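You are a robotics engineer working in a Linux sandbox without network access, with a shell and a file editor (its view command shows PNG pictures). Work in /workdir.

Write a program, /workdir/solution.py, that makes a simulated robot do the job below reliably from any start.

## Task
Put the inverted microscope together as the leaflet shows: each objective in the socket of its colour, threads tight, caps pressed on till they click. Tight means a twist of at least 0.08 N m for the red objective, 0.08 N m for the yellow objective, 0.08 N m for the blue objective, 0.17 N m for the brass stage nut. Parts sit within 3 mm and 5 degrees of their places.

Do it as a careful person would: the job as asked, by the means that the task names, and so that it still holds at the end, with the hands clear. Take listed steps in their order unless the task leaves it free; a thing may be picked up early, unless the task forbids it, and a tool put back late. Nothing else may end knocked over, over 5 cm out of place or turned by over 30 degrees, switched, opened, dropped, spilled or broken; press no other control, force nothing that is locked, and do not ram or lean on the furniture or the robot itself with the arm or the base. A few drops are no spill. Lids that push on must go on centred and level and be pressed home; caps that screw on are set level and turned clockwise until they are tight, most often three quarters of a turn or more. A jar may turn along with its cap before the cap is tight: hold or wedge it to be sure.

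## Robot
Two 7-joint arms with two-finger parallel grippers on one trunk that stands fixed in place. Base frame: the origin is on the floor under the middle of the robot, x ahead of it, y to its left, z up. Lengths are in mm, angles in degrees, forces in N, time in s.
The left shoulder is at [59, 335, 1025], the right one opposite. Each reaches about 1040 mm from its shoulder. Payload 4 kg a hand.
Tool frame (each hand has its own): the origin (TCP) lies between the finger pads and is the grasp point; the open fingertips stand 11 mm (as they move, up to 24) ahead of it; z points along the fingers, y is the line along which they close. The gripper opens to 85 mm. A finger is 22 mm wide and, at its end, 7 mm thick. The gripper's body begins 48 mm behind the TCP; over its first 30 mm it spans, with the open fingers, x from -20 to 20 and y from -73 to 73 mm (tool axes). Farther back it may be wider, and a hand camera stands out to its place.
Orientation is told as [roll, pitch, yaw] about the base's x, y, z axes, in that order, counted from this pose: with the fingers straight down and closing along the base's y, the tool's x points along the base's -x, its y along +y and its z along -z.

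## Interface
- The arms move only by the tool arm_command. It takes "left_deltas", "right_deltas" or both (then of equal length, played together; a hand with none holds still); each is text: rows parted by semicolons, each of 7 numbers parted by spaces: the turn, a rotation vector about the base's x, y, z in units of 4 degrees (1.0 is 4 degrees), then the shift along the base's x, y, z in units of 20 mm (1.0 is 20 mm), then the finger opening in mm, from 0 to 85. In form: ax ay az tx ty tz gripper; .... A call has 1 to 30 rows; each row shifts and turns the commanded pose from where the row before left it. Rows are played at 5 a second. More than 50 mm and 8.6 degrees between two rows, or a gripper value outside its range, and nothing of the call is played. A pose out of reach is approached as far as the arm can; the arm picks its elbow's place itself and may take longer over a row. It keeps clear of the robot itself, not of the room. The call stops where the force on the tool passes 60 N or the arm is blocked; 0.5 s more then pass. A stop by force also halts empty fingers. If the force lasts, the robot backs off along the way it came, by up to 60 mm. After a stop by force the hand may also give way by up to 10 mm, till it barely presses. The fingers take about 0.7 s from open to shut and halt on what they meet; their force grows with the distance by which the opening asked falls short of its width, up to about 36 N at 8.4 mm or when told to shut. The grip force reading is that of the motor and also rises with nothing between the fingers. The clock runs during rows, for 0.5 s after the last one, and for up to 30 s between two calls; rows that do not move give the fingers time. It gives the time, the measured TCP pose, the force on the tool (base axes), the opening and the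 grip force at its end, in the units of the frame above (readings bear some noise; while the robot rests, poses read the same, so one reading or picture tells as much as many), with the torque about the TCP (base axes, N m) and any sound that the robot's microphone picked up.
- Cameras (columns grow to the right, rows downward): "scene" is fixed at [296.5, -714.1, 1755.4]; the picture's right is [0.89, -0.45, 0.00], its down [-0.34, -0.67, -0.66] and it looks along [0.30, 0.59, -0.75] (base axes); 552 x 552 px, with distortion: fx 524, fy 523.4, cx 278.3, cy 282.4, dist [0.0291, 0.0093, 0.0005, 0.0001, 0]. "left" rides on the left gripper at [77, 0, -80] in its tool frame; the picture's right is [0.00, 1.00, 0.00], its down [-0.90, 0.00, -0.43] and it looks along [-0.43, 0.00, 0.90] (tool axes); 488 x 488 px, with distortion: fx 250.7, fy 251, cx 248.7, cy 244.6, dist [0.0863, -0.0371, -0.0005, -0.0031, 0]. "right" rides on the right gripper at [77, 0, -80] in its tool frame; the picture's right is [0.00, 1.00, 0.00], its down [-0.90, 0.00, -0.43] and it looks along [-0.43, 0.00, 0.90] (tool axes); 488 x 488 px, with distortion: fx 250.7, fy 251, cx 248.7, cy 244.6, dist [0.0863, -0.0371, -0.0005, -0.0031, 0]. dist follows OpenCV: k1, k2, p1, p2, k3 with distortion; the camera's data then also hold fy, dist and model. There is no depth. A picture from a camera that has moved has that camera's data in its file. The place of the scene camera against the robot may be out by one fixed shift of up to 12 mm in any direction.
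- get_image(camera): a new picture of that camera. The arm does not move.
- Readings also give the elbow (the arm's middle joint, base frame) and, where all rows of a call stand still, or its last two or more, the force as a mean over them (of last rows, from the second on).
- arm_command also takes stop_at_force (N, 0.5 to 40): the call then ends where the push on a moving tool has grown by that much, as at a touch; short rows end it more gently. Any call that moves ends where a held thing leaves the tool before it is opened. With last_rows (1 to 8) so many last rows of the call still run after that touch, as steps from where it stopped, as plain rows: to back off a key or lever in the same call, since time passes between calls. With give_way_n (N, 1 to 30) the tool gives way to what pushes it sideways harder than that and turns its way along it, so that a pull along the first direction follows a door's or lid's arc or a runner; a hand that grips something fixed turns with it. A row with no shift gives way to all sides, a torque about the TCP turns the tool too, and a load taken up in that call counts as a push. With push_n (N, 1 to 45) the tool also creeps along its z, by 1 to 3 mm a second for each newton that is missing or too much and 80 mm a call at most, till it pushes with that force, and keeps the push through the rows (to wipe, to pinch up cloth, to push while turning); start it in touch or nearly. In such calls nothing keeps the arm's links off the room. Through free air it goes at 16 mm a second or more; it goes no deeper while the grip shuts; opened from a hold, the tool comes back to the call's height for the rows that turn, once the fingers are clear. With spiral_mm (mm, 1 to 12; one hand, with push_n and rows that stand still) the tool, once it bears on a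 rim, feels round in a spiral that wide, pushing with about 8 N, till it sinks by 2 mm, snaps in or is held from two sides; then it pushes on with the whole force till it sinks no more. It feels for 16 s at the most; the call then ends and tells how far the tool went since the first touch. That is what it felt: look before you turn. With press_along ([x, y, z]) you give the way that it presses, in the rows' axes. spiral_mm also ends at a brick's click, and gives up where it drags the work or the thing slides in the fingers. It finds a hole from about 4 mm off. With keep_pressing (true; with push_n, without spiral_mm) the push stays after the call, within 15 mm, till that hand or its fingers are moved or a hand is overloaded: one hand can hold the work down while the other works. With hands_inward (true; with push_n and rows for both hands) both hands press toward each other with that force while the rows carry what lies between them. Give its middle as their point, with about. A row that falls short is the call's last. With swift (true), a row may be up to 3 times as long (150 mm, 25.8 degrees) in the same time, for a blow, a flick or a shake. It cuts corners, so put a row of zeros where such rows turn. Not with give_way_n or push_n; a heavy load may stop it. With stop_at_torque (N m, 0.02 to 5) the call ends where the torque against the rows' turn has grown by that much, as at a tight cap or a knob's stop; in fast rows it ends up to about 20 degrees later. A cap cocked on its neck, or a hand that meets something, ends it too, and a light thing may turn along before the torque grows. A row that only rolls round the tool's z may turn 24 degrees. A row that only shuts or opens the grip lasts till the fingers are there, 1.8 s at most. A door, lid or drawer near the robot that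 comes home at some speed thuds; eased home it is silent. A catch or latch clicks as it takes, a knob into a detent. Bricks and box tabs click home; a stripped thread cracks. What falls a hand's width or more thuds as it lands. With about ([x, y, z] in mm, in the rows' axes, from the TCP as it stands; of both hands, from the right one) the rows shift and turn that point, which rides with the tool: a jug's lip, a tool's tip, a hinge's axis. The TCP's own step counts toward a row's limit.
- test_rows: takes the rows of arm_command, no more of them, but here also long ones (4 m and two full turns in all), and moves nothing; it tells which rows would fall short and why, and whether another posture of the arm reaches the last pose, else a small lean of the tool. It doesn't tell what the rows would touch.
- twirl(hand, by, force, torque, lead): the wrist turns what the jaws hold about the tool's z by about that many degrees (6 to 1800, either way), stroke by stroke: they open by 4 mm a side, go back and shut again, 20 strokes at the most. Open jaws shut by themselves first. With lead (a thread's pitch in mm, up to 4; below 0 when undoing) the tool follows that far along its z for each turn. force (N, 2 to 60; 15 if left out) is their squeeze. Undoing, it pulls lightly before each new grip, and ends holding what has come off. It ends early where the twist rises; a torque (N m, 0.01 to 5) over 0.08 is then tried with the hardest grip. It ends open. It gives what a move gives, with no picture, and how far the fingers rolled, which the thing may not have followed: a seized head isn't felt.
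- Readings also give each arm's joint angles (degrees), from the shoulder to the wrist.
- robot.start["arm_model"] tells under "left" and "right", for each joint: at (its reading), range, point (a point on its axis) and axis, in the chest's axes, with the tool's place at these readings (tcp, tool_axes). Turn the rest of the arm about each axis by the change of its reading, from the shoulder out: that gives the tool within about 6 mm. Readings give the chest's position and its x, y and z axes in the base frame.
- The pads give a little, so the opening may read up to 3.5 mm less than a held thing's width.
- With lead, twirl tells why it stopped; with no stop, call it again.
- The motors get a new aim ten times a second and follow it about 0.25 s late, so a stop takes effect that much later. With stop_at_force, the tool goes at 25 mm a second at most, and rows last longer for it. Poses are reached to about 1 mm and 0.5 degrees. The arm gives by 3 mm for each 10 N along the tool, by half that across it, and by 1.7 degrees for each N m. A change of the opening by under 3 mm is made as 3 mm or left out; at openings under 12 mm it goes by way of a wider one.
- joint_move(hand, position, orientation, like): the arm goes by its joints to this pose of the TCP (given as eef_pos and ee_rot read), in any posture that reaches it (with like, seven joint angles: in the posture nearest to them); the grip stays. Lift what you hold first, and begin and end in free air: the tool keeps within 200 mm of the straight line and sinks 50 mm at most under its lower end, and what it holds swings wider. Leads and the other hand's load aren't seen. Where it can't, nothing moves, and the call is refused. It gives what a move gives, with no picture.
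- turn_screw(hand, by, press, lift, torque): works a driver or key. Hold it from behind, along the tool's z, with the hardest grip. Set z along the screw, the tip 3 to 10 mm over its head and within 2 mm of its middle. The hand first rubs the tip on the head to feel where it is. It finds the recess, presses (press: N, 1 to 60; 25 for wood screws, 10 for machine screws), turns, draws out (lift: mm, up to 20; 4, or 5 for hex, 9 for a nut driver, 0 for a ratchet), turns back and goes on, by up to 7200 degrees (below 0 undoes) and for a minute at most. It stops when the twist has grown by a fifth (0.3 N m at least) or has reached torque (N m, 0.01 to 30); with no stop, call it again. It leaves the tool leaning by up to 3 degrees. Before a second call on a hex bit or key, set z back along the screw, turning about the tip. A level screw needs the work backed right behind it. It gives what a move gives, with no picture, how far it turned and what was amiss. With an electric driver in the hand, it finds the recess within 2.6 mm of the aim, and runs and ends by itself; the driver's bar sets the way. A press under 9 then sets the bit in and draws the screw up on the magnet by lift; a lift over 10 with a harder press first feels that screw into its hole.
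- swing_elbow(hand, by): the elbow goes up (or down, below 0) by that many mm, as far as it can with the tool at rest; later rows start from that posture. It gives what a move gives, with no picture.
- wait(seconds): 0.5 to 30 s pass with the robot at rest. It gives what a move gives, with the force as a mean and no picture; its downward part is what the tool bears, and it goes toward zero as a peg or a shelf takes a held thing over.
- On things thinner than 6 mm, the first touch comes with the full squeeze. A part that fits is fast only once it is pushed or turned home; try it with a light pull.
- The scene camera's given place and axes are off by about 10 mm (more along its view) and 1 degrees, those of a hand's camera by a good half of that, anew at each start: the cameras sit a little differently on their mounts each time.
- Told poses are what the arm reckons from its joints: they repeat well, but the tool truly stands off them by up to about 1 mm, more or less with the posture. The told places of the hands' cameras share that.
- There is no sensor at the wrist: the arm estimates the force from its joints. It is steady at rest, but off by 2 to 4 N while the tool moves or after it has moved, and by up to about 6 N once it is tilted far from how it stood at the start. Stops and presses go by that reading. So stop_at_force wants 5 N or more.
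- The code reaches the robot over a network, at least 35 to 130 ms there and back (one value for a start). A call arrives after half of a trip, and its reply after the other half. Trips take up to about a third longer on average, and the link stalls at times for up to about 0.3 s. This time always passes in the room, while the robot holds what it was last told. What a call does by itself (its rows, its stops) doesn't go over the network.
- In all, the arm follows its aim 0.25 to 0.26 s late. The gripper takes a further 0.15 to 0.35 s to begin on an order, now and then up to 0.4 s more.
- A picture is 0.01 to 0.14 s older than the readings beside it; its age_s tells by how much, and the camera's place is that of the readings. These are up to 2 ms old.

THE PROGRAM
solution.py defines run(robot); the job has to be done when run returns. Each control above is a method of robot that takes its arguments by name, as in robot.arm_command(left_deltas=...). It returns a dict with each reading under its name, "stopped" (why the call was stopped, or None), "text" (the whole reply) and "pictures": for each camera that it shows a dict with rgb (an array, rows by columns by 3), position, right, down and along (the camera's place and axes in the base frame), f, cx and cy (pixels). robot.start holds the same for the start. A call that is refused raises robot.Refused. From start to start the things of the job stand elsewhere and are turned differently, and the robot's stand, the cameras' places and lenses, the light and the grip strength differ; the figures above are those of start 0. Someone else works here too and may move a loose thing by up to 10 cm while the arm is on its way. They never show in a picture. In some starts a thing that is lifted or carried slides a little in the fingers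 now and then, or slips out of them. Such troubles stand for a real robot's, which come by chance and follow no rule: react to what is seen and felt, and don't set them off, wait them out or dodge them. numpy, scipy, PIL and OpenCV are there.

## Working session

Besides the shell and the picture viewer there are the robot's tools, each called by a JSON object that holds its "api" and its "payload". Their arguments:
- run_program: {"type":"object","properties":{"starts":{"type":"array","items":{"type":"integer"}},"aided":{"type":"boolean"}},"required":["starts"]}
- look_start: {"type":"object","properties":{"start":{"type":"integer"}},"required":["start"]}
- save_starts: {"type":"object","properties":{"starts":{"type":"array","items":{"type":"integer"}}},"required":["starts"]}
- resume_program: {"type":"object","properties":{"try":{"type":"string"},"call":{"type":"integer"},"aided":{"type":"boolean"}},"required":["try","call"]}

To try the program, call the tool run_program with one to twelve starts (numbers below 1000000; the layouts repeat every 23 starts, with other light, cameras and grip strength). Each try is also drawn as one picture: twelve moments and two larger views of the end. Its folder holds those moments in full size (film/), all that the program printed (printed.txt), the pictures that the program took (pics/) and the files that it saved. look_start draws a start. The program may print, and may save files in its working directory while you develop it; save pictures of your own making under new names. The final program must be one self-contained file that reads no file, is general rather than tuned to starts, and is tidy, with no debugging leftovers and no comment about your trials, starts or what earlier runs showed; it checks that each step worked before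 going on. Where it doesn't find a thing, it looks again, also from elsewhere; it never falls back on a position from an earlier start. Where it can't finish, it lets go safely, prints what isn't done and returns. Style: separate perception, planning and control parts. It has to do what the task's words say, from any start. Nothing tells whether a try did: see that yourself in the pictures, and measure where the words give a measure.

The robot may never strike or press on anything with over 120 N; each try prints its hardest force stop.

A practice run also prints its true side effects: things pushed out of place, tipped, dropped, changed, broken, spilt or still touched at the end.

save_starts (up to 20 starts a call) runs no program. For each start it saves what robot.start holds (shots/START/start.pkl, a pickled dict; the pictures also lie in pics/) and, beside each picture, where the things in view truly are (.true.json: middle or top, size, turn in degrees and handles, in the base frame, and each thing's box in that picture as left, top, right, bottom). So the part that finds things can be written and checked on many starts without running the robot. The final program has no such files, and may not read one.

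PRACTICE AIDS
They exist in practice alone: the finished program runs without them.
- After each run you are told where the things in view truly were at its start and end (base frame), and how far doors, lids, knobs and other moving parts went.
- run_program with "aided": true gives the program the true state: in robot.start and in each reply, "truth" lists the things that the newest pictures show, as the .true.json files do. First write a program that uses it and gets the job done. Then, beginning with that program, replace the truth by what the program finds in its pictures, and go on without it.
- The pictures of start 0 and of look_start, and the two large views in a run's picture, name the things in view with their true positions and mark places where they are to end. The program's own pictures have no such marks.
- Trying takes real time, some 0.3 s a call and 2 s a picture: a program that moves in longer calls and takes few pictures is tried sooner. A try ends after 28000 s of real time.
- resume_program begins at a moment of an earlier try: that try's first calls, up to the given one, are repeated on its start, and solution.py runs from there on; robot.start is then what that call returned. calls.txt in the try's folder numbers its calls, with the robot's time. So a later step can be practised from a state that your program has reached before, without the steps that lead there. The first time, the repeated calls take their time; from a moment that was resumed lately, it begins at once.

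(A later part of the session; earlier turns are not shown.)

```bash
cd /workdir && cat src/0_head.py src/1_models.py
```

```text
"""Assemble the inverted microscope in the order of its leaflet.

The file has five parts: the models of the kit and of the hand, perception (edge models fitted to
pictures), planning (reach, clearance, grasps and routes), control (arm moves and contact skills)
and the job, which takes the steps one by one and checks each.

Lengths are in mm and angles in degrees. Poses are 4 x 4 matrices in the robot's base frame.
"""
import itertools
from contextlib import suppress
from dataclasses import dataclass, field, replace
from functools import lru_cache

import cv2
import numpy as np
from scipy.optimize import least_squares
from scipy.spatial.transform import Rotation

# ======================================================================================
# Geometry
# ======================================================================================

X, Y, Z = np.eye(3)
inv = np.linalg.inv
norm = np.linalg.norm


def shift(*offset):
    pose = np.eye(4)
    pose[:3, 3] = np.ravel(offset)
    return pose


def turn(vector):
    """The pose turned by a rotation vector."""
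    pose = np.eye(4)
    pose[:3, :3] = cv2.Rodrigues(np.radians(np.asarray(vector, float)))[0]
    return pose


def twist(six):
    return shift(six[:3]) @ turn(six[3:])


def apply(pose, points):
    return np.asarray(points, float) @ pose[:3, :3].T + pose[:3, 3]


def about(frame, motion):
    """A motion given in the axes of a frame, as a motion in the outer axes."""
    return frame @ motion @ inv(frame)


def unit(vector):
    return vector / np.maximum(norm(vector, axis=-1, keepdims=True), 1e-9)


def angle(a, b):
    return np.degrees(np.arccos(np.clip(unit(a) @ unit(b), -1, 1)))


def bearing(vector):
    return np.degrees(np.arctan2(vector[1], vector[0]))


def difference(a, b):
    """The shift and the rotation vector that lead from pose a to pose b."""
    return b[:3, 3] - a[:3, 3], Rotation.from_matrix(b[:3, :3] @ a[:3, :3].T).as_rotvec(degrees=True)


def between(a, b, shares):
    offset, rotation = difference(a, b)
    return [shift(offset * s) @ about(shift(a[:3, 3]), turn(rotation * s)) @ a for s in shares]


def tip_onto(a, b):
    """The shortest turn that takes direction a to direction b."""
    return turn(unit(np.cross(a, b)) * angle(a, b))


@dataclass
class Solid:
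    """A box, or a cylinder along z, around the origin of its pose."""
    pose: np.ndarray
    half: np.ndarray
    round: bool = False

    def at(self, pose):
        return Solid(pose @ self.pose, self.half, self.round)

    def distance(self, points):
        local = np.abs((points - self.pose[:3, 3]) @ self.pose[:3, :3])
        if self.round:
            over = np.stack([np.hypot(local[:, 0], local[:, 1]), local[:, 2]], 1) - self.half[1:]
        else:
            over = local - self.half
        return norm(np.maximum(over, 0), axis=1) + np.minimum(over.max(1), 0)

    def surface(self, spacing):
        axes = [np.linspace(-1, 1, int(2 * h / spacing) + 2) for h in self.half]
        grid = np.stack(np.meshgrid(*axes), -1).reshape(-1, 3)
        grid = grid[np.abs(grid).max(1) == 1]
        if self.round:
            grid[:, :2] = unit(grid[:, :2]) * np.abs(grid[:, :2]).max(1, keepdims=True)
        return apply(self.pose, grid * self.half)


def box(x, y, z):
    spans = np.array([x, y, z], float)
    return Solid(shift(spans.mean(1)), np.abs(spans[:, 1] - spans[:, 0]) / 2)


def cylinder(radius, low, high, x=0, y=0):
    return Solid(shift(x, y, (low + high) / 2), np.array([radius, radius, (high - low) / 2]), True)


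# ======================================================================================
# Models
# ======================================================================================

LIGHT, RED, YELLOW, GREEN, BLUE = 1, 2, 3, 4, 5    # picture channels; negated: less of it inside
FAR, ANY, NEAR = 1, 0, -1                          # the side of a face on which its edge shows


@dataclass
class Edges:
    """Sample points on outlines: where, along what, which way is out, and how they show."""
    point: np.ndarray
    along: np.ndarray
    out: np.ndarray
    channel: np.ndarray
    side: np.ndarray

    def at(self, pose):
        axes = pose[:3, :3].T
        return Edges(apply(pose, self.point), self.along @ axes, self.out @ axes, self.channel, self.side)

    def __getitem__(self, chosen):
        return Edges(*(column[chosen] for column in vars(self).values()))

    def __len__(self):
        return len(self.point)


def join(*edges):
    return Edges(*(np.concatenate(columns) for columns in zip(*(vars(e).values() for e in edges))))


def circle(radius, z, channel, side=ANY, x=0, y=0, count=32):
    angles = np.arange(count) * 2 * np.pi / count
    out = np.stack([np.cos(angles), np.sin(angles), np.zeros(count)], 1)
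    return Edges(out * radius + [x, y, z], np.cross(Z, out), out, np.full(count, channel), np.full(count, side))


def line(a, b, out, channel, side=ANY, count=10):
    a, b, each = np.array(a, float), np.array(b, float), np.ones((count, 1))
    points = a + (b - a) * np.linspace(0.1, 0.9, count)[:, None]
    return Edges(points, each * unit(b - a), each * out, np.full(count, channel), np.full(count, side))


def rectangle(x, half_x, half_y, z, channel, side=ANY):
    corners = [np.array([x + i * half_x, j * half_y, z]) for i, j in ((1, -1), (1, 1), (-1, 1), (-1, -1))]
    return join(*(line(corners[i], corners[(i + 1) % 4], out, channel, side)
                  for i, out in enumerate((X, Y, -X, -Y))))


@dataclass
class Grip:
    """Where the pads take a part: between two heights, on a vertical line at x."""
    width: float
    low: float
    high: float
    x: float = 0
    headings: tuple = (0,)
    lean: int = 65           # how far the tool may lean from the part's axis
    shut: float = 0          # the opening that is asked for to hold it

    @property
    def wide(self):
        """The opening on the way to the part."""
        return self.width + 16

    @property
    def loose(self):
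        """The opening that lets it go."""
        return self.width + 9

    def fits(self, opening):
        return (self.shut or self.width - 4) - 1 < opening < self.width + 4


@dataclass(eq=False)
class Kind:
    """The shape and looks of a part. Its origin is under its middle, z is the way it lifts off."""
    name: str
    solids: list
    edges: Edges
    grips: list = ()         # the best first
    walls: tuple = ()        # (cylinder, channel) pairs whose side outlines show
    symmetry: int = 0        # how many headings look alike; 0 for a round part
    entry: float = 0         # how far above its seat it first meets its partner
    level: float = 0         # the height of its foot above the bench where it is kept
    sag: float = 0           # how far the play of its socket lets it lean toward -x
    stand: Solid = None      # what it is kept on
    lift: float = 24         # how far it has to rise straight from where it is kept
    fastening: str = "set"   # "set", "screw" or "click"
    travel: float = 0        # how far it sinks while it is fastened
    rim: float = 0           # the opening at which the fingertips bear on its top

    @property
    def height(self):
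        return max(s.surface(20)[:, 2].max() for s in self.solids)

    @property
    def radius(self):
        return max(norm(s.surface(20)[:, :2], axis=1).max() for s in self.solids)


BENCH = 900                  # nominal height of the bench top
AXIS = 33                    # the optical axis lies this far behind the turret's middle
SOCKETS = {RED: (0, 33), YELLOW: (33, 0), BLUE: (0, -33), -LIGHT: (-33, 0)}
RACK = cylinder(29, -6.5, 4)    # the piece of the rack around one of its holes
TUBES = [shift(-46.3, y, 71.3) @ turn(-40 * Y) for y in (31, -31)]

BASE = Kind(
    "microscope base",
    [box((-140, 160), (-85, 85), (0, 58)), box((-137, -79), (-48, 48), (58, 96)),
     box((-123, -93), (-25, 25), (96, 105)), box((112, 156), (-28, 28), (58, 113.5)),
     box((-80, -38), (-114, 114), (8, 52)), box((95, 127), (-114, 114), (0, 35)), cylinder(50, 58, 70.5),
     *(cylinder(14, 70, 76, *at) for at in SOCKETS.values()),
     *(cylinder(r, 58, top, AXIS, y) for y in (70, -70) for r, top in ((9, 128), (3, 146.5)))],
    join(*(circle(r, 76, sign * colour, ANY, *SOCKETS[colour])
           for colour in (RED, YELLOW, BLUE) for r, sign in ((13.8, 1), (7.85, -1))),
         circle(49.4, 70.5, -LIGHT, FAR, count=48),
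         rectangle(134, 12.1, 16.1, 113.5, -LIGHT), rectangle(134, 22.2, 28.2, 113.5, LIGHT, FAR)),
    symmetry=1)


def objective(name, colour, height):
    return Kind(
        name, [cylinder(7.5, 0, 4), cylinder(12, 4, 15), cylinder(11.5, 15, height)],
        join(circle(3.2, height, -LIGHT), circle(11.5, height - 5.7, -colour, NEAR), circle(11.55, 14.1, colour, NEAR)),
        [Grip(23, height - 17, height - 4)], walls=((cylinder(11.5, 14, height - 10), colour),),
        entry=4, level=6.5, stand=RACK, fastening="screw", travel=3)


def tube_foot(tube):
    """The far end of the ellipse in which an eyepiece tube leaves the top of the head."""
    rim, axis = circle(14.5, 0, -LIGHT).at(tube), tube[:3, 2]
    rim = rim[rim.out[:, 0] > 0.3]
    rim.point -= np.outer(rim.point[:, 2] - 43.4, axis / axis[2])
    rim.along -= np.outer(rim.along[:, 2], axis / axis[2])
    rim.out = np.cross(unit(rim.along), Z)
    return rim


OBJECTIVES = {RED: objective("red objective", RED, 32.8),
              YELLOW: objective("yellow objective", YELLOW, 41.8),
              BLUE: objective("blue objective", BLUE, 48.8)}
STOPPER = Kind("black socket stopper", [cylinder(7.5, 0, 4), cylinder(11.4, 4, 19)],
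               join(circle(11.3, 19, -LIGHT, FAR), circle(11.2, 4.7, -LIGHT, NEAR)), [Grip(22.5, 7.5, 19)],
               walls=((cylinder(11.3, 5, 19), -LIGHT),), entry=4, level=6.5, stand=RACK,
               fastening="click", travel=1.3)
PLATE = Kind(
    "stage plate",
    [box((-55, 55), (-92, 92), (0, 7)), *(box((s * 45.8, s * 55), (-44.2, 44.2), (7, 21.5)) for s in (1, -1))],
    join(circle(19.85, 7, -LIGHT), *(circle(3.5, 7, -LIGHT, y=y, count=12) for y in (70, -70)),
         *(line((-55, s * 92, 7), (55, s * 92, 7), s * Y, LIGHT, FAR, 16) for s in (1, -1)),
         *(line((s * 55, t * 52, 7), (s * 55, t * 92, 7), s * X, LIGHT, FAR) for s in (1, -1) for t in (1, -1)),
         *(line((s * 45.8, -44, z), (s * 45.8, 44, z), -s * X, -LIGHT, side)
           for s in (1, -1) for z, side in ((21.5, FAR), (7, NEAR)))),
    [Grip(9.9, 8.2, 21.5, -50.3, (90, -90))], symmetry=2, entry=18.5,
    level=14.2, stand=box((-62, 62), (-65, 65), (-14, 0)))
NUT = Kind("brass stage nut", [cylinder(8, 0, 4), cylinder(12.5, 4, 16)],
           join(circle(12.35, 16, YELLOW), circle(3, 16, -YELLOW, count=16)), [Grip(24.5, 4, 16)],
           entry=11.5, fastening="screw", travel=6)
RING = Kind("blue dish ring", [cylinder(19.5, 0, 4.7), cylinder(26, 4.7, 15.4)],
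            join(circle(26, 15.4, BLUE, FAR, count=48), circle(26, 4.7, BLUE, NEAR), circle(11.56, 11.5, -BLUE)),
            [Grip(52, 6.5, 15.4)], entry=4.7)
DISH = Kind("pink culture dish", [cylinder(18, 0, 13)],
            join(circle(18.1, 13, LIGHT, FAR), circle(18, 0, LIGHT, NEAR), circle(15.5, 7, RED, FAR)),
            [Grip(36, 5.2, 13, shut=31.5)], entry=4)
HEAD = Kind(
    "binocular head",
    [box((-28, 28), (-48, 48), (0, 43.4)), cylinder(14.4, 43, 60.7, 11.2),
     *(cylinder(15, -45, 0).at(tube) for tube in TUBES)],
    join(*(line((27.9, s * 16, 43.4), (27.9, s * 47, 43.4), X, LIGHT, FAR) for s in (1, -1)),
         *(line((-5, s * 47.7, 43.4), (27, s * 47.7, 43.4), s * Y, LIGHT, FAR) for s in (1, -1)),
         line((-27.9, -14, 43.4), (-27.9, 14, 43.4), -X, LIGHT, FAR),
         circle(14.4, 43.4, -LIGHT, NEAR, 11.2), *(tube_foot(tube) for tube in TUBES),
         *(circle(12.1, 0, -LIGHT, count=20).at(tube) for tube in TUBES)),
    [Grip(56, 28, 86, 0, (90, -90), 10), Grip(28.8, 45.5, 60.7, 11.2, (90, -90, 60, -60, 120, -120), 35)],
    symmetry=1, entry=8, lift=50)
EYEPIECE = Kind("eyepiece", [cylinder(11.5, 0, 22), cylinder(15.5, 22, 46), cylinder(12.5, 46, 51.7)],
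                join(circle(8.7, 51.7, BLUE), circle(8.7, 51.7, -LIGHT, count=16)), [Grip(30.5, 28, 46)], entry=22)
CAP = Kind("red cap", [cylinder(15.1, 0, 13.6)],
           join(circle(15.1, 13.6, RED, FAR), circle(15.1, 0.5, RED, NEAR)), [Grip(30, 2, 13.6)],
           entry=8.3, fastening="click", travel=1.2)
EYECUP = Kind("grey eyecup", [cylinder(17.5, 0, 14.7)],
              join(circle(17.66, 14.55, LIGHT), circle(13.1, 12.7, -LIGHT)), [Grip(35, 2, 14.7, shut=25)],
              entry=6, fastening="click", travel=1.2, rim=22)
PILLAR = Kind(
    "lamp pillar",
    [box((-12, 12), (-16, 16), (0, 50)), box((-15, 15), (-20, 20), (50, 179)),
     box((-75, 0), (-19, 19), (157, 179)), cylinder(28, 162, 179, -101)],
    join(circle(28.3, 179, LIGHT, FAR, -101, count=48)[7:42], circle(17.15, 179, -LIGHT, ANY, -101),
         line((15.3, -20, 178.7), (15.3, 20, 178.7), X, LIGHT, FAR, 14),
         *(line((a, s * y, 178.6), (b, s * y, 178.6), s * Y, LIGHT, FAR)
           for s in (1, -1) for a, b, y in ((-75, -15, 19.2), (-15, 13, 20.1)))),
    [Grip(38, 158, 179, -34, lean=60)], symmetry=1, entry=50,
    level=4, sag=0.5, stand=box((-29, 29), (-33, 33), (-4, 50)), lift=62)
CONDENSER = Kind("condenser", [cylinder(17, 0, 36), cylinder(25, 36, 52), cylinder(20, 52, 56)],
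                 join(circle(11.6, 52.1, BLUE), circle(24.9, 51.8, LIGHT, FAR)), [Grip(49.5, 38, 52)], entry=36)
FILTER = Kind("green filter", [cylinder(16, 0, 13)], circle(15.9, 13, GREEN), [Grip(32, 5, 13)], entry=4)
LAMP = Kind("lamp house", [cylinder(25, 0, 45.3)],
            join(circle(25, 45.3, LIGHT, FAR, count=48), circle(25, 41.4, LIGHT, NEAR, count=48),
                 circle(25, 0.5, LIGHT, NEAR)),
            [Grip(50, 22, 45)], entry=13, fastening="click", travel=1.2)

UNSEEN = box((-200, 200), (-550, 550), (0, 180))
BENCH_TOP = box((-200, 600), (-1500, 1500), (-100, -10))     # in the frame of the microscope's base
BACKDROP = box((0, 300), (-800, 800), (0, 420)).at(shift(165, 0, 0) @ turn(28 * Y))    # the leaflet's ground


@dataclass(eq=False)
class Thing:
    """A part of the kit: where it is, and where it belongs on its parent."""
    kind: Kind
    parent: "Thing" = None
    seat: np.ndarray = None
    pose: np.ndarray = None
    done: bool = False
    views: list = field(default_factory=list)    # pictures of it in its final place

    @property
    def solids(self):
        return [] if self.pose is None else [s.at(self.pose) for s in self.kind.solids]

    @property
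    def place(self):
        """Its pose in the finished microscope."""
        return (self.parent.pose if self.parent.done else self.parent.place) @ self.seat


def leaflet():
    """The base, and the parts in the order in which they go on."""
    base = Thing(BASE, done=True)
    turret = [Thing(STOPPER, base, shift(*SOCKETS[-LIGHT], 72.5))]
    turret += [Thing(kind, base, shift(*SOCKETS[colour], 72.5)) for colour, kind in OBJECTIVES.items()]
    plate = Thing(PLATE, base, shift(AXIS, 0, 128))
    nuts = [Thing(NUT, base, shift(AXIS, y, 135.7)) for y in (-70, 70)]
    ring = Thing(RING, plate, shift(0, 0, 3.1))
    dish = Thing(DISH, ring, shift(0, 0, 12))
    head = Thing(HEAD, base, shift(-108, 0, 96))
    eyepieces = [Thing(EYEPIECE, head, tube @ shift(0, 0, -22)) for tube in TUBES]
    caps = [Thing(CAP, head, shift(11.2, 0, 52.4))] + [Thing(EYECUP, e, shift(0, 0, 46)) for e in eyepieces]
    pillar = Thing(PILLAR, base, shift(134, 0, 64))
    condenser = Thing(CONDENSER, pillar, shift(-101, 0, 143))
    top = [Thing(FILTER, condenser, shift(0, 0, 52)), Thing(LAMP, condenser, shift(0, 0, 52))]
    return base, [*turret, plate, *nuts, ring, dish, head, *eyepieces, *caps, pillar, condenser, *top]


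SHOULDERS = {"left": np.array([59, 335, 1025.]), "right": np.array([59, -335, 1025.])}
UPPER_ARM, FOREARM, HAND = 420.8, 314.4, 309.5
CAMERA = shift(77, 0, -80) @ turn(-25.4 * Y) @ turn(90 * Z)    # in the tool's frame
PALM = box((-20, 20), (-42, 42), (-90, -48))
OPEN = 85
PAD = 11                                                       # half a finger's width


def fingertip(opening):
    """How far the fingertips stand ahead of the TCP."""
    return 11 + 57.15 * (np.sqrt(1 - (opening / 114.3 - 0.096) ** 2) - 0.763)


def finger_solids(opening):
    """Both fingers with their links, in the tool's frame, each with the berth it is given."""
    tip, y = fingertip(opening), opening / 2
    knuckle, pivot = np.array([0, y + 22, tip - 44]), np.array([0, 64, -88])
    link = shift(knuckle) @ tip_onto(Z, pivot - knuckle)
    finger = [(box((-PAD, PAD), (y, y + 7), (tip - 44, tip)), 0),
              (box((-8, 8), (y + 7, y + 13.5), (tip - 40, tip - 7)), 1),
              (box((-8, 8), (y + 7, y + 26), (tip - 50, tip - 38)), 2),
              (box((-14, 14), (y + 1, y + 15), (tip - 70, tip - 46)), 1),
              (box((-10, 10), (-6, 6), (0, norm(pivot - knuckle))).at(link), 3)]
    return finger + [(solid.at(turn(180 * Z)), berth) for solid, berth in finger]


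@lru_cache(maxsize=None)
def hand_points(opening):
    """Points on the hand's skin in the tool's frame, and the berth that each is given."""
    body = [PALM, cylinder(40, -150, -90), cylinder(48, -350, -150),
            box((-22, 22), (-14, 14), (-35, 4)).at(CAMERA), box((40, 85), (-48, 48), (-205, -145))]
    skins = [(solid.surface(6), berth) for solid, berth in finger_solids(opening)]
    skins += [(solid.surface(20), 10) for solid in body]
    return np.vstack([p for p, _ in skins]), np.concatenate([np.full(len(p), b) for p, b in skins])
```

```bash
cd /workdir && cat src/2_perception.py
```

```text
# ======================================================================================
# Perception
# ======================================================================================

FLAT = (9, 9, 0.01, 0.01, 0.01, 9)        # how loosely a fit holds a thing that stands on a known level
SEEN = 0.55                               # share of its outline that a thing has to show
GLIMPSED = 0.33                           # and one that is expected at just that place


class View:
    """One picture. `mount` corrects the camera's told pose and is shared by all its pictures."""

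    def __init__(self, picture, mount, tool=None, opening=OPEN):
        self.mount, self.tool = mount, tool
        self.told = shift(picture["position"])
        axes = np.stack([picture["right"], picture["down"], picture["along"]], 1)
        self.told[:3, :3] = Rotation.from_matrix(axes).as_matrix()
        self.focal = np.array([picture["f"], picture.get("fy", picture["f"])])
        self.centre = np.array([picture["cx"], picture["cy"]])
        self.distortion = picture.get("dist", np.zeros(5))
        r, g, b = cv2.split(cv2.GaussianBlur(picture["rgb"].astype(np.float32), (0, 0), 0.7))
        self.channels = {LIGHT: 255 * ((r + g + b + 15) / 780) ** 0.75,
                         RED: np.maximum(r - g - 2 * np.maximum(g - b, 0), 0), YELLOW: np.maximum(np.minimum(r, g) - b, 0),
                         GREEN: np.maximum(g - np.maximum(r, b), 0), BLUE: np.maximum(b - r, -10)}
        self.free = np.zeros(r.shape, np.uint8)
        self.free[4:-4, 4:-4] = 1
        if tool is not None:
            for solid in [PALM, *(solid for solid, _ in finger_solids(opening))]:
                corners = self.project(solid.at(tool).surface(15))
                corners = corners[np.abs(corners).max(1) < 2000]
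                if len(corners):
                    cv2.fillConvexPoly(self.free, cv2.convexHull(corners.astype(np.int32)), 0)
            self.free = cv2.erode(self.free, np.ones((5, 5), np.uint8))

    @property
    def pose(self):
        return self.told @ twist(self.mount)

    def project(self, points):
        """Pixels of points; those far outside the field of view land far outside the picture."""
        local = apply(inv(self.pose), points)
        x, y = (local[:, :2] / np.maximum(local[:, 2:], 1e-3)).T
        k1, k2, p1, p2, k3 = self.distortion
        r2 = x * x + y * y
        gain = 1 + r2 * (k1 + r2 * (k2 + r2 * k3))
        bent = np.stack([x * gain + 2 * p1 * x * y + p2 * (r2 + 2 * x * x),
                         y * gain + 2 * p2 * x * y + p1 * (r2 + 2 * y * y)], 1)
        return np.where(r2[:, None] < 2.6, bent * self.focal + self.centre, -9999)

    def shows(self, points):
        column, row = np.clip(np.round(self.project(points)), 0, np.array(self.free.shape[::-1]) - 1).astype(int).T
        return self.free[row, column] > 0

    def sample(self, channel, pixels):
        return np.sign(channel) * cv2.remap(self.channels[abs(channel)], pixels.astype(np.float32), None,
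                                            cv2.INTER_CUBIC, borderMode=cv2.BORDER_REPLICATE)


def wall_outline(wall, channel, eye):
    """The two lines along which a cylinder is seen to end."""
    local = apply(inv(wall.pose), eye)
    radius, half = wall.half[1:]
    spread = np.degrees(np.arccos(min(1, radius / max(norm(local[:2]), 1e-6))))
    outs = [apply(turn((bearing(local) + s * spread) * Z), X) for s in (1, -1)]
    lines = join(*(line(o * radius - half * Z, o * radius + half * Z, o, channel, count=6) for o in outs))
    return lines.at(wall.pose)[:len(lines) if angle(local, Z) > 25 else 0]


def visible_edges(kind, pose, view, screens=()):
    """The edges of a thing that a picture can show, given solids that may be in the way."""
    eye = view.pose[:3, 3]
    edges = join(kind.edges.at(pose), *(wall_outline(w.at(pose), channel, eye) for w, channel in kind.walls))
    sight = unit(edges.point - eye)
    away = (sight * edges.out).sum(1)
    shown = view.shows(edges.point) & np.choose(edges.side + 1, [away < -0.2, True, away > 0.02])
    if screens:
        steps = np.r_[2:30:3, 30:200:8]
        probes = (edges.point[:, None] - sight[:, None] * steps[:, None]).reshape(-1, 3)
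        for solid in screens:
            shown &= solid.distance(probes).reshape(len(edges), -1).min(1) > -0.3
    return edges[shown]


def match_edges(edges, view, span):
    """Search across each edge. Gives the pixels found, the search directions and the contrasts."""
    pixels = view.project(edges.point)
    across = unit((view.project(edges.point + 0.1 * edges.along) - pixels)[:, ::-1] * [1, -1])
    across *= np.sign(((view.project(edges.point + 0.1 * edges.out) - pixels) * across).sum(1))[:, None]
    steps = np.arange(-span - 1, span + 1.01, 0.5)
    profile = np.zeros((len(edges), len(steps)))
    for channel in np.unique(edges.channel):
        own = edges.channel == channel
        profile[own] = view.sample(channel, pixels[own, None] + across[own, None] * steps[:, None])
    fall = profile[:, :-2] - profile[:, 2:]
    before, here, after, steps = fall[:, :-2], fall[:, 1:-1], fall[:, 2:], steps[2:-2]
    peaks = np.where((here >= before) & (here > after), np.maximum(here, 0), 0)
    best = np.arange(len(edges)), (peaks * np.exp(-0.5 * (steps / span) ** 2)).argmax(1)
    fine = 0.25 * (before - after)[best] / np.minimum((before - 2 * here + after)[best], -1e-6)
    return pixels + across * (steps[best[1]] + np.clip(fine, -0.5, 0.5))[:, None], across, peaks[best]


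def fit(kind, pose, views, slack, spans=(5, 3, 2, 2), screens=(), frame=None, mount_slack=()):
    """Move a pose until the model's edges lie on those of the pictures.

    `slack` tells how far each of its six freedoms may go, in the axes of `frame` (its own if left
    out). With `mount_slack`, the mount that the views share is fitted along with it.
    """
    frame = pose if frame is None else frame
    stiffness = 1 / np.array([*slack, *mount_slack]) ** 2
    first_mount = views[0].mount.copy()

    def adopt(values):
        if mount_slack:
            views[0].mount[:] = first_mount + values[6:]
        return about(frame, twist(values[:6])) @ pose

    def misses(values, matches):
        moved = adopt(values)
        return np.concatenate([((view.project(apply(moved, points)) - found) * across).sum(1)
                               for view, points, found, across, _ in matches])

    state = np.zeros(len(stiffness))
    for span in spans:
        now, matches = adopt(state), []
        for view in views:
            edges = visible_edges(kind, now, view, screens)
            matches.append((view, apply(inv(now), edges.point), *match_edges(edges, view, span)))
        trust = np.clip((np.concatenate([m[-1] for m in matches]) - 2) / 8, 0, 1)
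        miss = misses(state, matches)
        slope = np.stack([misses(state + 0.01 * e, matches) - miss for e in np.eye(len(state))], 1) / 0.01
        step = np.zeros(len(state))
        for scale in np.geomspace(span, max(0.7, span / 4), 8):
            weight = trust / (1 + ((miss + slope @ step) / scale) ** 2) ** 2
            step = -np.linalg.solve(slope.T @ (slope * weight[:, None]) + np.diag(stiffness),
                                    slope.T @ (weight * miss) + stiffness * state)
        state += step
    return adopt(state)


def support(kind, pose, views, screens=()):
    """The share of a thing's outline that the pictures bear out; NaN if they cannot show it."""
    shares, channels = [], []
    for view in views:
        edges = visible_edges(kind, pose, view, screens)
        span = np.clip(np.round(1.6 * view.focal[0] / norm(view.pose[:3, 3] - pose[:3, 3])) / 2, 1, 2)
        shares.append(np.clip((match_edges(edges, view, span)[2] - 1.5) / 5, 0, 1))
        channels.append(abs(edges.channel))
    shares, channels = np.concatenate(shares), np.concatenate(channels)
    if len(shares) < 12:
        return np.nan
    by_channel = [shares[channels == c].mean() for c in np.unique(channels) if (channels == c).sum() > 8]
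    return (shares.mean() + min([shares.mean(), *by_channel])) / 2


class Chart:
    """The contrast of several pictures, laid out on level planes over a patch of the bench."""

    def __init__(self, views, frame, half, cell=1.5):
        self.views, self.frame, self.cell = views, frame, cell
        self.grid = np.stack(np.meshgrid(*(np.arange(-h, h, cell) for h in half)), -1)
        self.shape = self.grid.shape[:2]
        self.planes = {}

    def points(self, z):
        return apply(self.frame, np.c_[self.grid.reshape(-1, 2), np.full(np.prod(self.shape), z)])

    def plane(self, z, channel, side):
        """How a channel falls along x and y at a height, as far as edges on that side could cause it."""
        if (z, channel, side) not in self.planes:
            points, total, count = self.points(z), np.zeros((*self.shape, 2)), np.zeros(self.shape)
            for view in self.views:
                shown = view.shows(points).reshape(self.shape)
                level = view.sample(channel, view.project(points).reshape(*self.shape, 2))
                fall = -np.stack(np.gradient(cv2.GaussianBlur(level, (0, 0), 0.7))[::-1], -1)
                sight = self.grid - apply(inv(self.frame), view.pose[:3, 3])[:2]
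                counted = shown & (side * (sight * fall).sum(2) >= 0)
                total += fall * (counted / (norm(fall, axis=2) + 6))[..., None]
                count += shown
            self.planes[z, channel, side] = (total / (count[..., None] + 0.3)).astype(np.float32)
        return self.planes[z, channel, side]

    def votes(self, edges):
        """For each cell, how well the edges would match if their origin stood over it."""
        cells = np.round(edges.point[:, :2] / self.cell).astype(int)
        half = np.abs(cells).max()
        keys = np.c_[np.round(edges.point[:, 2]), edges.channel, edges.side].astype(int)
        votes = np.zeros(self.shape)
        for key in np.unique(keys, axis=0):
            own = (keys == key).all(1)
            for axis in (0, 1) if own.sum() >= 12 else ():
                kernel = np.zeros((2 * half + 1,) * 2, np.float32)
                np.add.at(kernel, (cells[own, 1] + half, cells[own, 0] + half), edges.out[own, axis])
                votes += cv2.filter2D(self.plane(*key)[..., axis], -1, kernel, borderType=cv2.BORDER_CONSTANT)
        return votes

    def find(self, kind, screens=(), count=6):
        """Likely poses of a part that stands as it is kept, as (support, pose), best first.

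        `screens` are the solids of other things: it is neither inside nor seen through them.
        """
        headings = np.arange(0, 360 / kind.symmetry, 4) if kind.symmetry else [0]
        stances = [shift(0, 0, kind.level) @ turn(heading * Z) @ turn(-kind.sag * Y) for heading in headings]
        votes = np.array([self.votes(kind.edges.at(stance)) for stance in stances])
        best, middles, found = votes.max(0), self.points(kind.level + kind.height / 2), []
        for solid in screens:
            best[solid.distance(middles).reshape(self.shape) < 6] = -np.inf
        for _ in range(count):
            row, column = np.unravel_index(best.argmax(), self.shape)
            best[norm(self.grid - self.grid[row, column], axis=2) < 15] = -np.inf
            pose = self.frame @ shift(*self.grid[row, column], 0) @ stances[votes[:, row, column].argmax()]
            pose = fit(kind, pose, self.views, FLAT, (4, 2, 2))
            found.append((np.nan_to_num(support(kind, pose, self.views, screens)), pose))
        return sorted(found, key=lambda f: -f[0])


def spot_base(view, middle, half):
    """The pose of the microscope's base as one picture has it, or None. The turret's rings give it away."""
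    chart = Chart([view], shift(*middle, BENCH), half, 2.5)
    headings = np.arange(-90, 90, 6)
    rings = BASE.edges[BASE.edges.channel > LIGHT]
    votes = np.array([np.min([chart.votes(rings[rings.channel == colour].at(turn(heading * Z)))
                              for colour in OBJECTIVES], 0) for heading in headings])
    heading, row, column = np.unravel_index(votes.argmax(), votes.shape)
    pose = chart.frame @ shift(*chart.grid[row, column], 0) @ turn(headings[heading] * Z)
    turret = pose @ shift(0, 0, 76)
    pose = fit(replace(BASE, edges=rings), pose, [view], (9, 9, 3, 0.1, 0.1, 9), (4, 3, 2), frame=turret)
    pose = fit(BASE, pose, [view], (9, 9, 3, 0.5, 0.5, 9), (5, 3, 2, 2), frame=turret)
    return pose if support(BASE, pose, [view]) > SEEN else None


def fit_mount(views, sightings):
    """Set the mount of a hand's camera so that its sightings of the base agree. Gives the base's pose."""
    marks, mount = BASE.edges.point[::8], views[0].mount
    seen = [view.project(apply(pose, marks)) for view, pose in zip(views, sightings)]

    def misses(values):
        mount[:] = values[:6]
        points = apply(shift(*values[6:8], BENCH) @ turn(values[8] * Z), marks)
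        return np.concatenate([np.clip(view.project(points) - pixels, -99, 99).ravel()
                               for view, pixels in zip(views, seen)] + [mount / 5])

    start = np.r_[mount, sightings[0][:2, 3], bearing(sightings[0][:, 0])]
    values = least_squares(misses, start, loss="soft_l1").x
    mount[:] = values[:6]
    pose = shift(*values[6:8], BENCH) @ turn(values[8] * Z)
    return fit(BASE, pose, views, (9, 9, 0.1, 0.01, 0.01, 9), (3, 2, 2), mount_slack=(9, 9, 9, 2, 2, 2))


def along_pads(motion):
    """What remains of a motion in the tool's frame when the pads keep a part centred and square."""
    offset, rotation = difference(np.eye(4), motion)
    return shift(offset * [1, 0, 1]) @ turn(rotation * Y)


def track_in_hand(kind, held, before, after):
    """A part's pose in the hand in a later picture, given its pose there in an earlier one; None if it is gone."""
    slack, pads = (1, 1, 3, 0.3, 2, 0.3), shift(0, 0, 15)
    then, now = (inv(view.tool) @ fit(kind, view.tool @ held, [view], slack, spans, frame=view.tool @ pads)
                 for view, spans in ((before, (3, 2, 2)), (after, (12, 8, 5, 3, 2, 2))))
    slide = along_pads(now @ inv(then))
    points = visible_edges(kind, after.tool @ then, after).point
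    moved = norm(after.project(apply(about(after.tool, slide), points)) - after.project(points), axis=1)
    note("in hand", np.median(moved), *difference(held, slide @ held), support(kind, before.tool @ then, [before]), support(kind, after.tool @ now, [after]))
    if not support(kind, after.tool @ now, [after]) > 0.35:
        return None
    return held if np.median(moved) < 1.5 else slide @ held
```

```bash
cd /workdir && cat src/3_planning.py src/4_control.py
```

```text
# ======================================================================================
# Planning
# ======================================================================================

REACH = 720            # how far a wrist is sent from its shoulder
SPIN_STEP = 10         # between the grasps that are tried around a round part
LEANS = range(5, 70, 5)
HOVER = 8              # the gap between a part and its partner before it is lowered


def wrap(degrees):
    return (degrees + 180) % 360 - 180


def pointing(heading, lean):
    """Tool axes: fingers down, camera toward the heading, fingertips leaned the same way."""
    return turn(heading * Z) @ turn(-lean * Y) @ turn(180 * X)


def wrist(tool):
    return tool[:3, 3] - HAND * tool[:3, 2]


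def elbow(side, tool):
    reach = wrist(tool) - SHOULDERS[side]
    along = (UPPER_ARM ** 2 - FOREARM ** 2 + reach @ reach) / (2 * norm(reach))
    up = unit(Z - unit(reach) * unit(reach)[2])
    return SHOULDERS[side] + unit(reach) * along + up * np.sqrt(max(UPPER_ARM ** 2 - along ** 2, 0))


def reachable(side, tool):
    """Whether an arm takes this pose with its elbow up and its wrist away from all limits."""
    reach, forearm = wrist(tool) - SHOULDERS[side], wrist(tool) - elbow(side, tool)
    roll = angle(np.cross(tool[:3, 2], forearm), tool[:3, 1])
    return norm(reach) < REACH + 1 and norm(reach[:2]) > 269 and 12 < angle(forearm, tool[:3, 2]) < 112 and roll < 160


def within_reach(side, tool):
    """The pose shifted level, toward the shoulder or away from it, until the wrist can be there."""
    reach = wrist(tool) - SHOULDERS[side]
    out = np.clip(norm(reach[:2]), 330, np.sqrt(max(REACH ** 2 - reach[2] ** 2, 1)))
    return shift(*(unit(reach[:2]) * out - reach[:2]), 0) @ tool


def gap(points, berths, solids, enough=30):
    """The least distance from points to solids, less the points' berths; at most `enough`."""
    least = enough
    for solid in solids:
        near = norm(points - solid.pose[:3, 3], axis=1) - berths < norm(solid.half) + least
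        if near.any():
            least = min(least, (solid.distance(points[near]) - berths[near]).min())
    return least


def clearance(side, tool, opening, solids, load=np.zeros((0, 3))):
    """The room around the forearm, the hand and its load (points in the tool's frame)."""
    points, berths = hand_points(round(opening))
    forearm = np.linspace(wrist(tool), elbow(side, tool), 8)
    return gap(np.vstack([apply(tool, np.vstack([points, load])), forearm]),
               np.r_[berths, np.zeros(len(load)), np.full(8, 65)], solids)


def sweep(side, a, b):
    """Poses from a to b. The hand turns the way that keeps its camera off the shoulder's side."""
    tilts, headings = [], []
    for tool in (a, b):
        tilt, outward = tip_onto(-Z, tool[:3, 2]), bearing(wrist(tool) - SHOULDERS[side])
        tilts.append(difference(np.eye(4), tilt)[1])
        headings.append(outward + wrap(bearing((inv(tilt) @ tool)[:3, 0]) - outward))
    turning = np.hypot(headings[1] - headings[0], norm(tilts[1] - tilts[0]))
    count = int(max(norm(b[:3, 3] - a[:3, 3]) / 30, turning / 7)) + 1
    steps = zip(*(np.linspace(*ends, count + 1)[1:] for ends in ((a[:3, 3], b[:3, 3]), tilts, headings)))
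    return [shift(position) @ turn(tilt) @ pointing(heading, 0) for position, tilt, heading in steps]


def route(side, start, goal, opening, solids, load):
    """Poses that lead up, across and down at the lowest clear height; None if there is no way."""
    wanted = min(15, *(clearance(side, end, opening, solids, load) - 2 for end in (start, goal)))
    low, high = sorted([start[2, 3], goal[2, 3]])
    for level, retreat in [(low, 0), *itertools.product(np.arange(high, high + 300, 35), (0, 90, 180))]:
        corners = [start, goal]
        if level > low:
            back = [-retreat * unit((end[:3, 3] - SHOULDERS[side]) * [1, 1, 0]) for end in corners]
            corners[1:1] = [within_reach(side, shift(b + (level - end[2, 3]) * Z) @ end)
                            for b, end in zip(back, corners)]
        poses = [pose if reachable(side, pose) else within_reach(side, pose)
                 for a, b in zip(corners, corners[1:]) for pose in sweep(side, a, b)][:-1]
        if all(clearance(side, pose, opening, solids, load) >= wanted for pose in poses):
            return poses + [goal]
    return None


def viewpoint(side, target, distance, solids, heading=0, lean=25):
    """A tool pose whose camera faces a point from about that far, leaned as far as reach demands."""
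    outward = bearing(target - SHOULDERS[side])
    for stretch, more in itertools.product((1, 0.8, 1.3), range(0, 50, 5)):
        axes = pointing(outward, lean + more) @ turn(-heading * Z)
        tool = shift(target - apply(axes @ CAMERA, np.array([0, -0.15, 1]) * distance * stretch)) @ axes
        tool = tool if norm((wrist(tool) - SHOULDERS[side])[:2]) > 330 else within_reach(side, tool)
        if reachable(side, tool) and clearance(side, tool, OPEN, solids) > 20:
            return tool
    return None


def grasp(grip, heading, lean):
    """The tool's pose in a part's frame. The pads' lowest corners come down to the grip's low end."""
    slope, rise = max(np.tan(np.radians(lean)), 1e-6), (grip.high - grip.low) / 2
    inset = (min(rise / slope, 2 * PAD * np.hypot(1, slope) - rise * slope) - rise * slope) / 2
    return (shift(grip.x, 0, grip.low) @ turn(heading * Z) @ shift(-inset, 0, 0)
            @ pointing(0, lean) @ shift(PAD, 0, -fingertip(grip.width)))


def raised(tool, part_pose, height):
    """A tool pose shifted along a part's axis."""
    return shift(height * part_pose[:3, 2]) @ tool


def standoff(side, tool, part_pose, height):
    """Where the hand waits and looks: clear of a part and drawn back along the fingers."""
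    return within_reach(side, raised(tool, part_pose, height) @ shift(0, 0, -35))


@dataclass
class Hold:
    """A way to have a part in the hand."""
    side: str
    grip: Grip
    grasp: np.ndarray        # the tool's pose in the part's frame
    cost: float
    stroke: float = 0        # how far the hand can turn the part clockwise from here


def on_top(kind, hold):
    """The tool's pose in a part's frame with the axes of a hold, and the fingertips' edge on the top's middle."""
    axes = shift(-hold.grasp[:3, 3]) @ hold.grasp
    return shift(0, 0, kind.height) @ axes @ shift(PAD, 0, -fingertip(kind.rim))


def grasps(kind, grip, lean):
    """The grasps on a part, keyed by heading and by the spin that leaves the part looking the same."""
    spins = range(0, 360, 360 // kind.symmetry if kind.symmetry else SPIN_STEP)
    skin = np.vstack([hand_points(round(opening))[0] for opening in (grip.wide, grip.loose)])
    return {(heading, spin): turn(spin * Z) @ grasp(grip, heading, lean) for heading in grip.headings
            if gap(apply(grasp(grip, heading, lean), skin), np.zeros(len(skin)), kind.solids) > 1 for spin in spins}


def holds(side, pose, grip, options, lift, opening, solids):
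    """Those grasps on a part at a pose that the arm reaches, also when lifted, with room to spare."""
    found = {}
    for key, option in options.items():
        tool = pose @ option
        if reachable(side, tool) and reachable(side, raised(tool, pose, lift)):
            room = min(clearance(side, raised(tool, pose, h), opening, solids) for h in (0, lift / 2))
            sideways = abs(wrap(bearing(tool[:3, 0]) - bearing(pose[:3, 3] - SHOULDERS[side])))
            if room > 1:
                found[key] = Hold(side, grip, option, 60 / min(room, 15) + sideways / 25)
    return found


def with_strokes(found):
    """Rate holds by how far they can turn on through the neighbouring ones."""
    for (heading, spin), hold in found.items():
        while hold.stroke < 120 and (heading, (spin - hold.stroke - SPIN_STEP) % 360) in found:
            hold.stroke += SPIN_STEP
    return {key: replace(hold, cost=hold.cost + 1500 / hold.stroke)
            for key, hold in found.items() if hold.stroke >= 30}


def plan_transfer(part, solids):
    """The cheapest pair of matching holds, at the part's pose and at its place; or None."""
    kind, least, best = part.kind, np.inf, None
    for (rank, grip), lean, side in itertools.product(enumerate(kind.grips), LEANS, SHOULDERS):
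        effort = 20 * rank + abs(lean - 8)
        if lean > grip.lean or effort + 8 > least:
            continue
        options = grasps(kind, grip, lean)
        places = holds(side, part.place, grip, options, kind.entry + HOVER, grip.loose, solids)
        if kind.fastening == "screw":
            places = with_strokes(places)
        picks = holds(side, part.pose, grip, options, kind.lift, grip.wide, solids) if places else {}
        for (a, pick), (b, place) in itertools.product(picks.items(), places.items()):
            swing = angle((part.pose @ pick.grasp)[:3, 1], (part.place @ place.grasp)[:3, 1])
            cost = effort + pick.cost + place.cost + swing / 30
            if a[0] == b[0] and cost < least:
                least, best = cost, (pick, place)
    return best


# ======================================================================================
# Control
# ======================================================================================

LEVEL_TOOL = np.diag([-1.0, 1, -1])        # the tool's axes where its angles read zero
PITCH = 1                                  # of all threads
TIGHT = 0.23                               # N m; a good margin over the tightest that is asked for
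STIFFNESS = 1.25                           # N for each mm that the aim lies beyond a rigid thing
PECKS = [(0, 0)] + [point[:2] for r, count in ((1.2, 6), (2.4, 10)) for point in circle(r, 0, 0, count=count).point]


class Setback(Exception):
    """A step went wrong in a way that another attempt may mend."""


class Arm:
    """One arm with its gripper and camera. `aim` follows the pose that the robot was last told."""

    def __init__(self, robot, side):
        self.robot, self.side = robot, side
        self.reading = robot.start
        self.aim, self.opening = self.pose, OPEN
        self.mount = np.zeros(6)
        self.clicks = 0

    def read(self, name):
        return np.array(self.reading[f"{self.side}_{name}"], float)

    @property
    def pose(self):
        pose = shift(self.read("eef_pos"))
        pose[:3, :3] = Rotation.from_euler("xyz", self.read("ee_rot"), degrees=True).as_matrix() @ LEVEL_TOOL
        return pose

    @property
    def width(self):
        return float(self.read("gripper_width"))

    def call(self, control, **arguments):
        try:
            self.reading = control(**arguments)
        except self.robot.Refused as refusal:
            self.aim = self.pose
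            raise Setback(f"the robot refused a move: {refusal}") from refusal
        self.clicks += any(sound in str(self.reading.get("heard")) for sound in ("snap", "click"))

    def look(self):
        picture = self.robot.get_image(camera=self.side)["pictures"][self.side]
        return View(picture, self.mount, self.pose, self.width)

    def play(self, steps, **options):
        """Go through steps, each a pose or an opening of the jaws. Tells whether the arm was stopped."""
        rows, path = [], [self.aim]
        for step in steps:
            pose, self.opening = (self.aim, step) if np.isscalar(step) else (step, self.opening)
            offset, rotation = difference(self.aim, pose)
            count = int(max(norm(offset) / 48, norm(rotation) / 8.4)) + 1
            numbers = [*(rotation / count / 4), *(offset / count / 20), self.opening]
            rows += [" ".join(f"{number:.4f}" for number in numbers)] * count
            path += between(self.aim, pose, np.linspace(0.1, 1, 10))
            self.aim = pose
        for first in range(0, len(rows), 30):
            options[f"{self.side}_deltas"] = ";".join(rows[first:first + 30])
            self.call(self.robot.arm_command, **options)
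            if self.reading["stopped"] or "push_n" in options:
                marks = apply(self.pose, 50 * np.eye(3))
                on_path = min(path, key=lambda pose: norm(apply(pose, 50 * np.eye(3)) - marks))
                self.aim = on_path if "row's line" in self.reading["text"] else self.pose
                break
        return bool(self.reading["stopped"])

    def move(self, poses):
        """Go through free air and come to rest."""
        if self.play([*poses, poses[-1]]):
            raise Setback(f"the {self.side} arm was stopped: {self.reading['stopped']}")
        offset, rotation = difference(self.aim, self.pose)
        self.aim, = between(self.aim, self.pose, [1 if norm(offset) > 1.5 or norm(rotation) > 1 else 0.25])
        if norm(offset) > 12 or norm(rotation) > 5:
            raise Setback(f"the {self.side} arm fell short of its aim")

    def line(self, goal, step):
        """Poses on the straight way to a goal."""
        count = int(norm(goal[:3, 3] - self.aim[:3, 3]) / step) + 1
        return between(self.aim, goal, np.arange(1, count + 1) / count)

    def settle(self, goal, held):
        """Bring a frame that rides on the tool to a pose, and again until it stands well on that pose's z axis."""
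        tool = goal @ inv(held)
        self.move(self.line(tool, 15))
        for _ in range(4):
            offset, rotation = difference(self.pose @ held, goal)
            if norm(np.cross(offset, goal[:3, 2])) < 0.45 and norm(rotation) < 0.5:
                break
            self.move([raised(tool, goal, 2), tool])

    def touch(self, goal, step, force):
        """Go straight toward a pose until the tool meets that force. Tells whether it did."""
        return self.play(self.line(goal, step), stop_at_force=force)

    def jaws(self, opening):
        self.play([opening])

    def regrip(self, poses, opening):
        if self.play([opening, *poses, poses[-1], 0]):
            raise Setback(f"the {self.side} arm was stopped: {self.reading['stopped']}")

    def feel_for_hole(self, direction, force):
        self.play([self.aim] * 2, push_n=force, spiral_mm=4, press_along=direction.tolist())

    def unwind(self, goal):
        """Go to a pose by the joints, into the posture that the planning counts on."""
        angles = Rotation.from_matrix(goal[:3, :3] @ LEVEL_TOOL).as_euler("xyz", degrees=True)
        self.call(self.robot.joint_move, hand=self.side, position=goal[:3, 3].tolist(),
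                  orientation=angles.tolist(), like=[0, 5, 0, 70, 0, 80, 0])
        self.aim = self.pose


def insert(arm, goal, held, entry, travel):
    """Lower a held part along its axis until it bears on its seat or on the start of its fastening.

    Where it lands on the rim, a short part is slid round until it drops in. A long one would only
    tilt in the fingers, so it is lifted and tried again a little to the side.
    """
    axis, short = goal[:3, 2], norm(held[:3, 3]) < 100

    def proud():
        return (arm.pose @ held - goal)[:3, 3] @ axis - travel

    for aside in PECKS[::3] if short else PECKS:
        arm.settle(goal @ shift(*aside, entry + 4), held)
        arm.touch(goal @ shift(*aside, travel - 12) @ inv(held), 2.5, 6)
        note("insert", proud(), (inv(goal) @ arm.pose @ held)[:2, 3])
        if proud() > 2 and (short or proud() < entry - 5):
            arm.feel_for_hole(-axis, 12)
            note("after spiral", proud(), (inv(goal) @ arm.pose @ held)[:2, 3])
        if proud() < -7:
            raise Setback("it met nothing where its seat should be")
        if proud() < 3:
            return
    raise Setback("it does not go in")


def screw_down(arm, frame, travel, hold):
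    """Turn a held part clockwise about a frame's z axis, stroke by stroke, until it is tight.

    The torque reading is rough, so the thread counts as tight only once it has stopped several
    strokes in a row at their start.
    """
    start, turned, refusals = arm.pose, 0, 0

    def arc(first, last):
        return [about(frame, shift(0, 0, -min((turned + a) / 360 * PITCH, travel)) @ turn(-a * Z)) @ start
                for a in np.linspace(first, last, int(abs(last - first) / 8.3) + 2)[1:]]

    while turned < 360 * (travel / PITCH + 3):
        bearing_down = shift(-2 * frame[:3, 2] * (turned == 0))
        stopped = arm.play([bearing_down @ pose for pose in arc(0, hold.stroke)], stop_at_torque=TIGHT)
        done = max(-difference(start, arm.pose)[1] @ frame[:3, 2], 0.1)
        refusals = (refusals + 1 if done < 40 else 1) if stopped else 0
        note("stroke", turned, done) if refusals > 1 else 0
        if refusals >= (3 if turned > 330 * travel / PITCH else 6):
            return
        turned += done
        arm.regrip(arc(done, 0), hold.grip.loose)
        if not hold.grip.fits(arm.width):
            raise Setback("it got away from the fingers")
    raise Setback("its thread does not get tight")


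def press(arm, axis, limit, depth):
    """Push against an axis, up to a force or a depth, until there is a click. Tells whether there was."""
    start, clicks = arm.pose, arm.clicks
    for _ in range(8):
        missing = limit - arm.read("ft_force") @ axis
        if arm.clicks > clicks or missing < 3 or (start - arm.pose)[:3, 3] @ axis > depth:
            break
        arm.play(arm.line(shift(-min(missing, 10) / STIFFNESS * axis) @ arm.aim, 2.5))
    note("press", (arm.pose - start)[:3, 3] @ axis, arm.read("ft_force") @ axis, arm.clicks > clicks)
    arm.play(arm.line(arm.pose, 10))
    return arm.clicks > clicks


def press_on_top(arm, pose, tool):
    """Press a cap with the fingertips, `tool` being the hand's pose on it. Tells whether it clicked."""
    axis, home, clicks = pose[:3, 2], pose @ tool, arm.clicks
    arm.settle(pose @ shift(0, 0, 7), inv(tool))
    arm.touch(raised(home, pose, -10), 2.5, 6)
    note("top", (arm.pose - home)[:3, 3] @ axis)
    if arm.clicks == clicks and (arm.pose - home)[:3, 3] @ axis > -3.5:
        press(arm, axis, 54, 8)
    arm.play(arm.line(raised(home, pose, 8), 8))
    return arm.clicks > clicks
```

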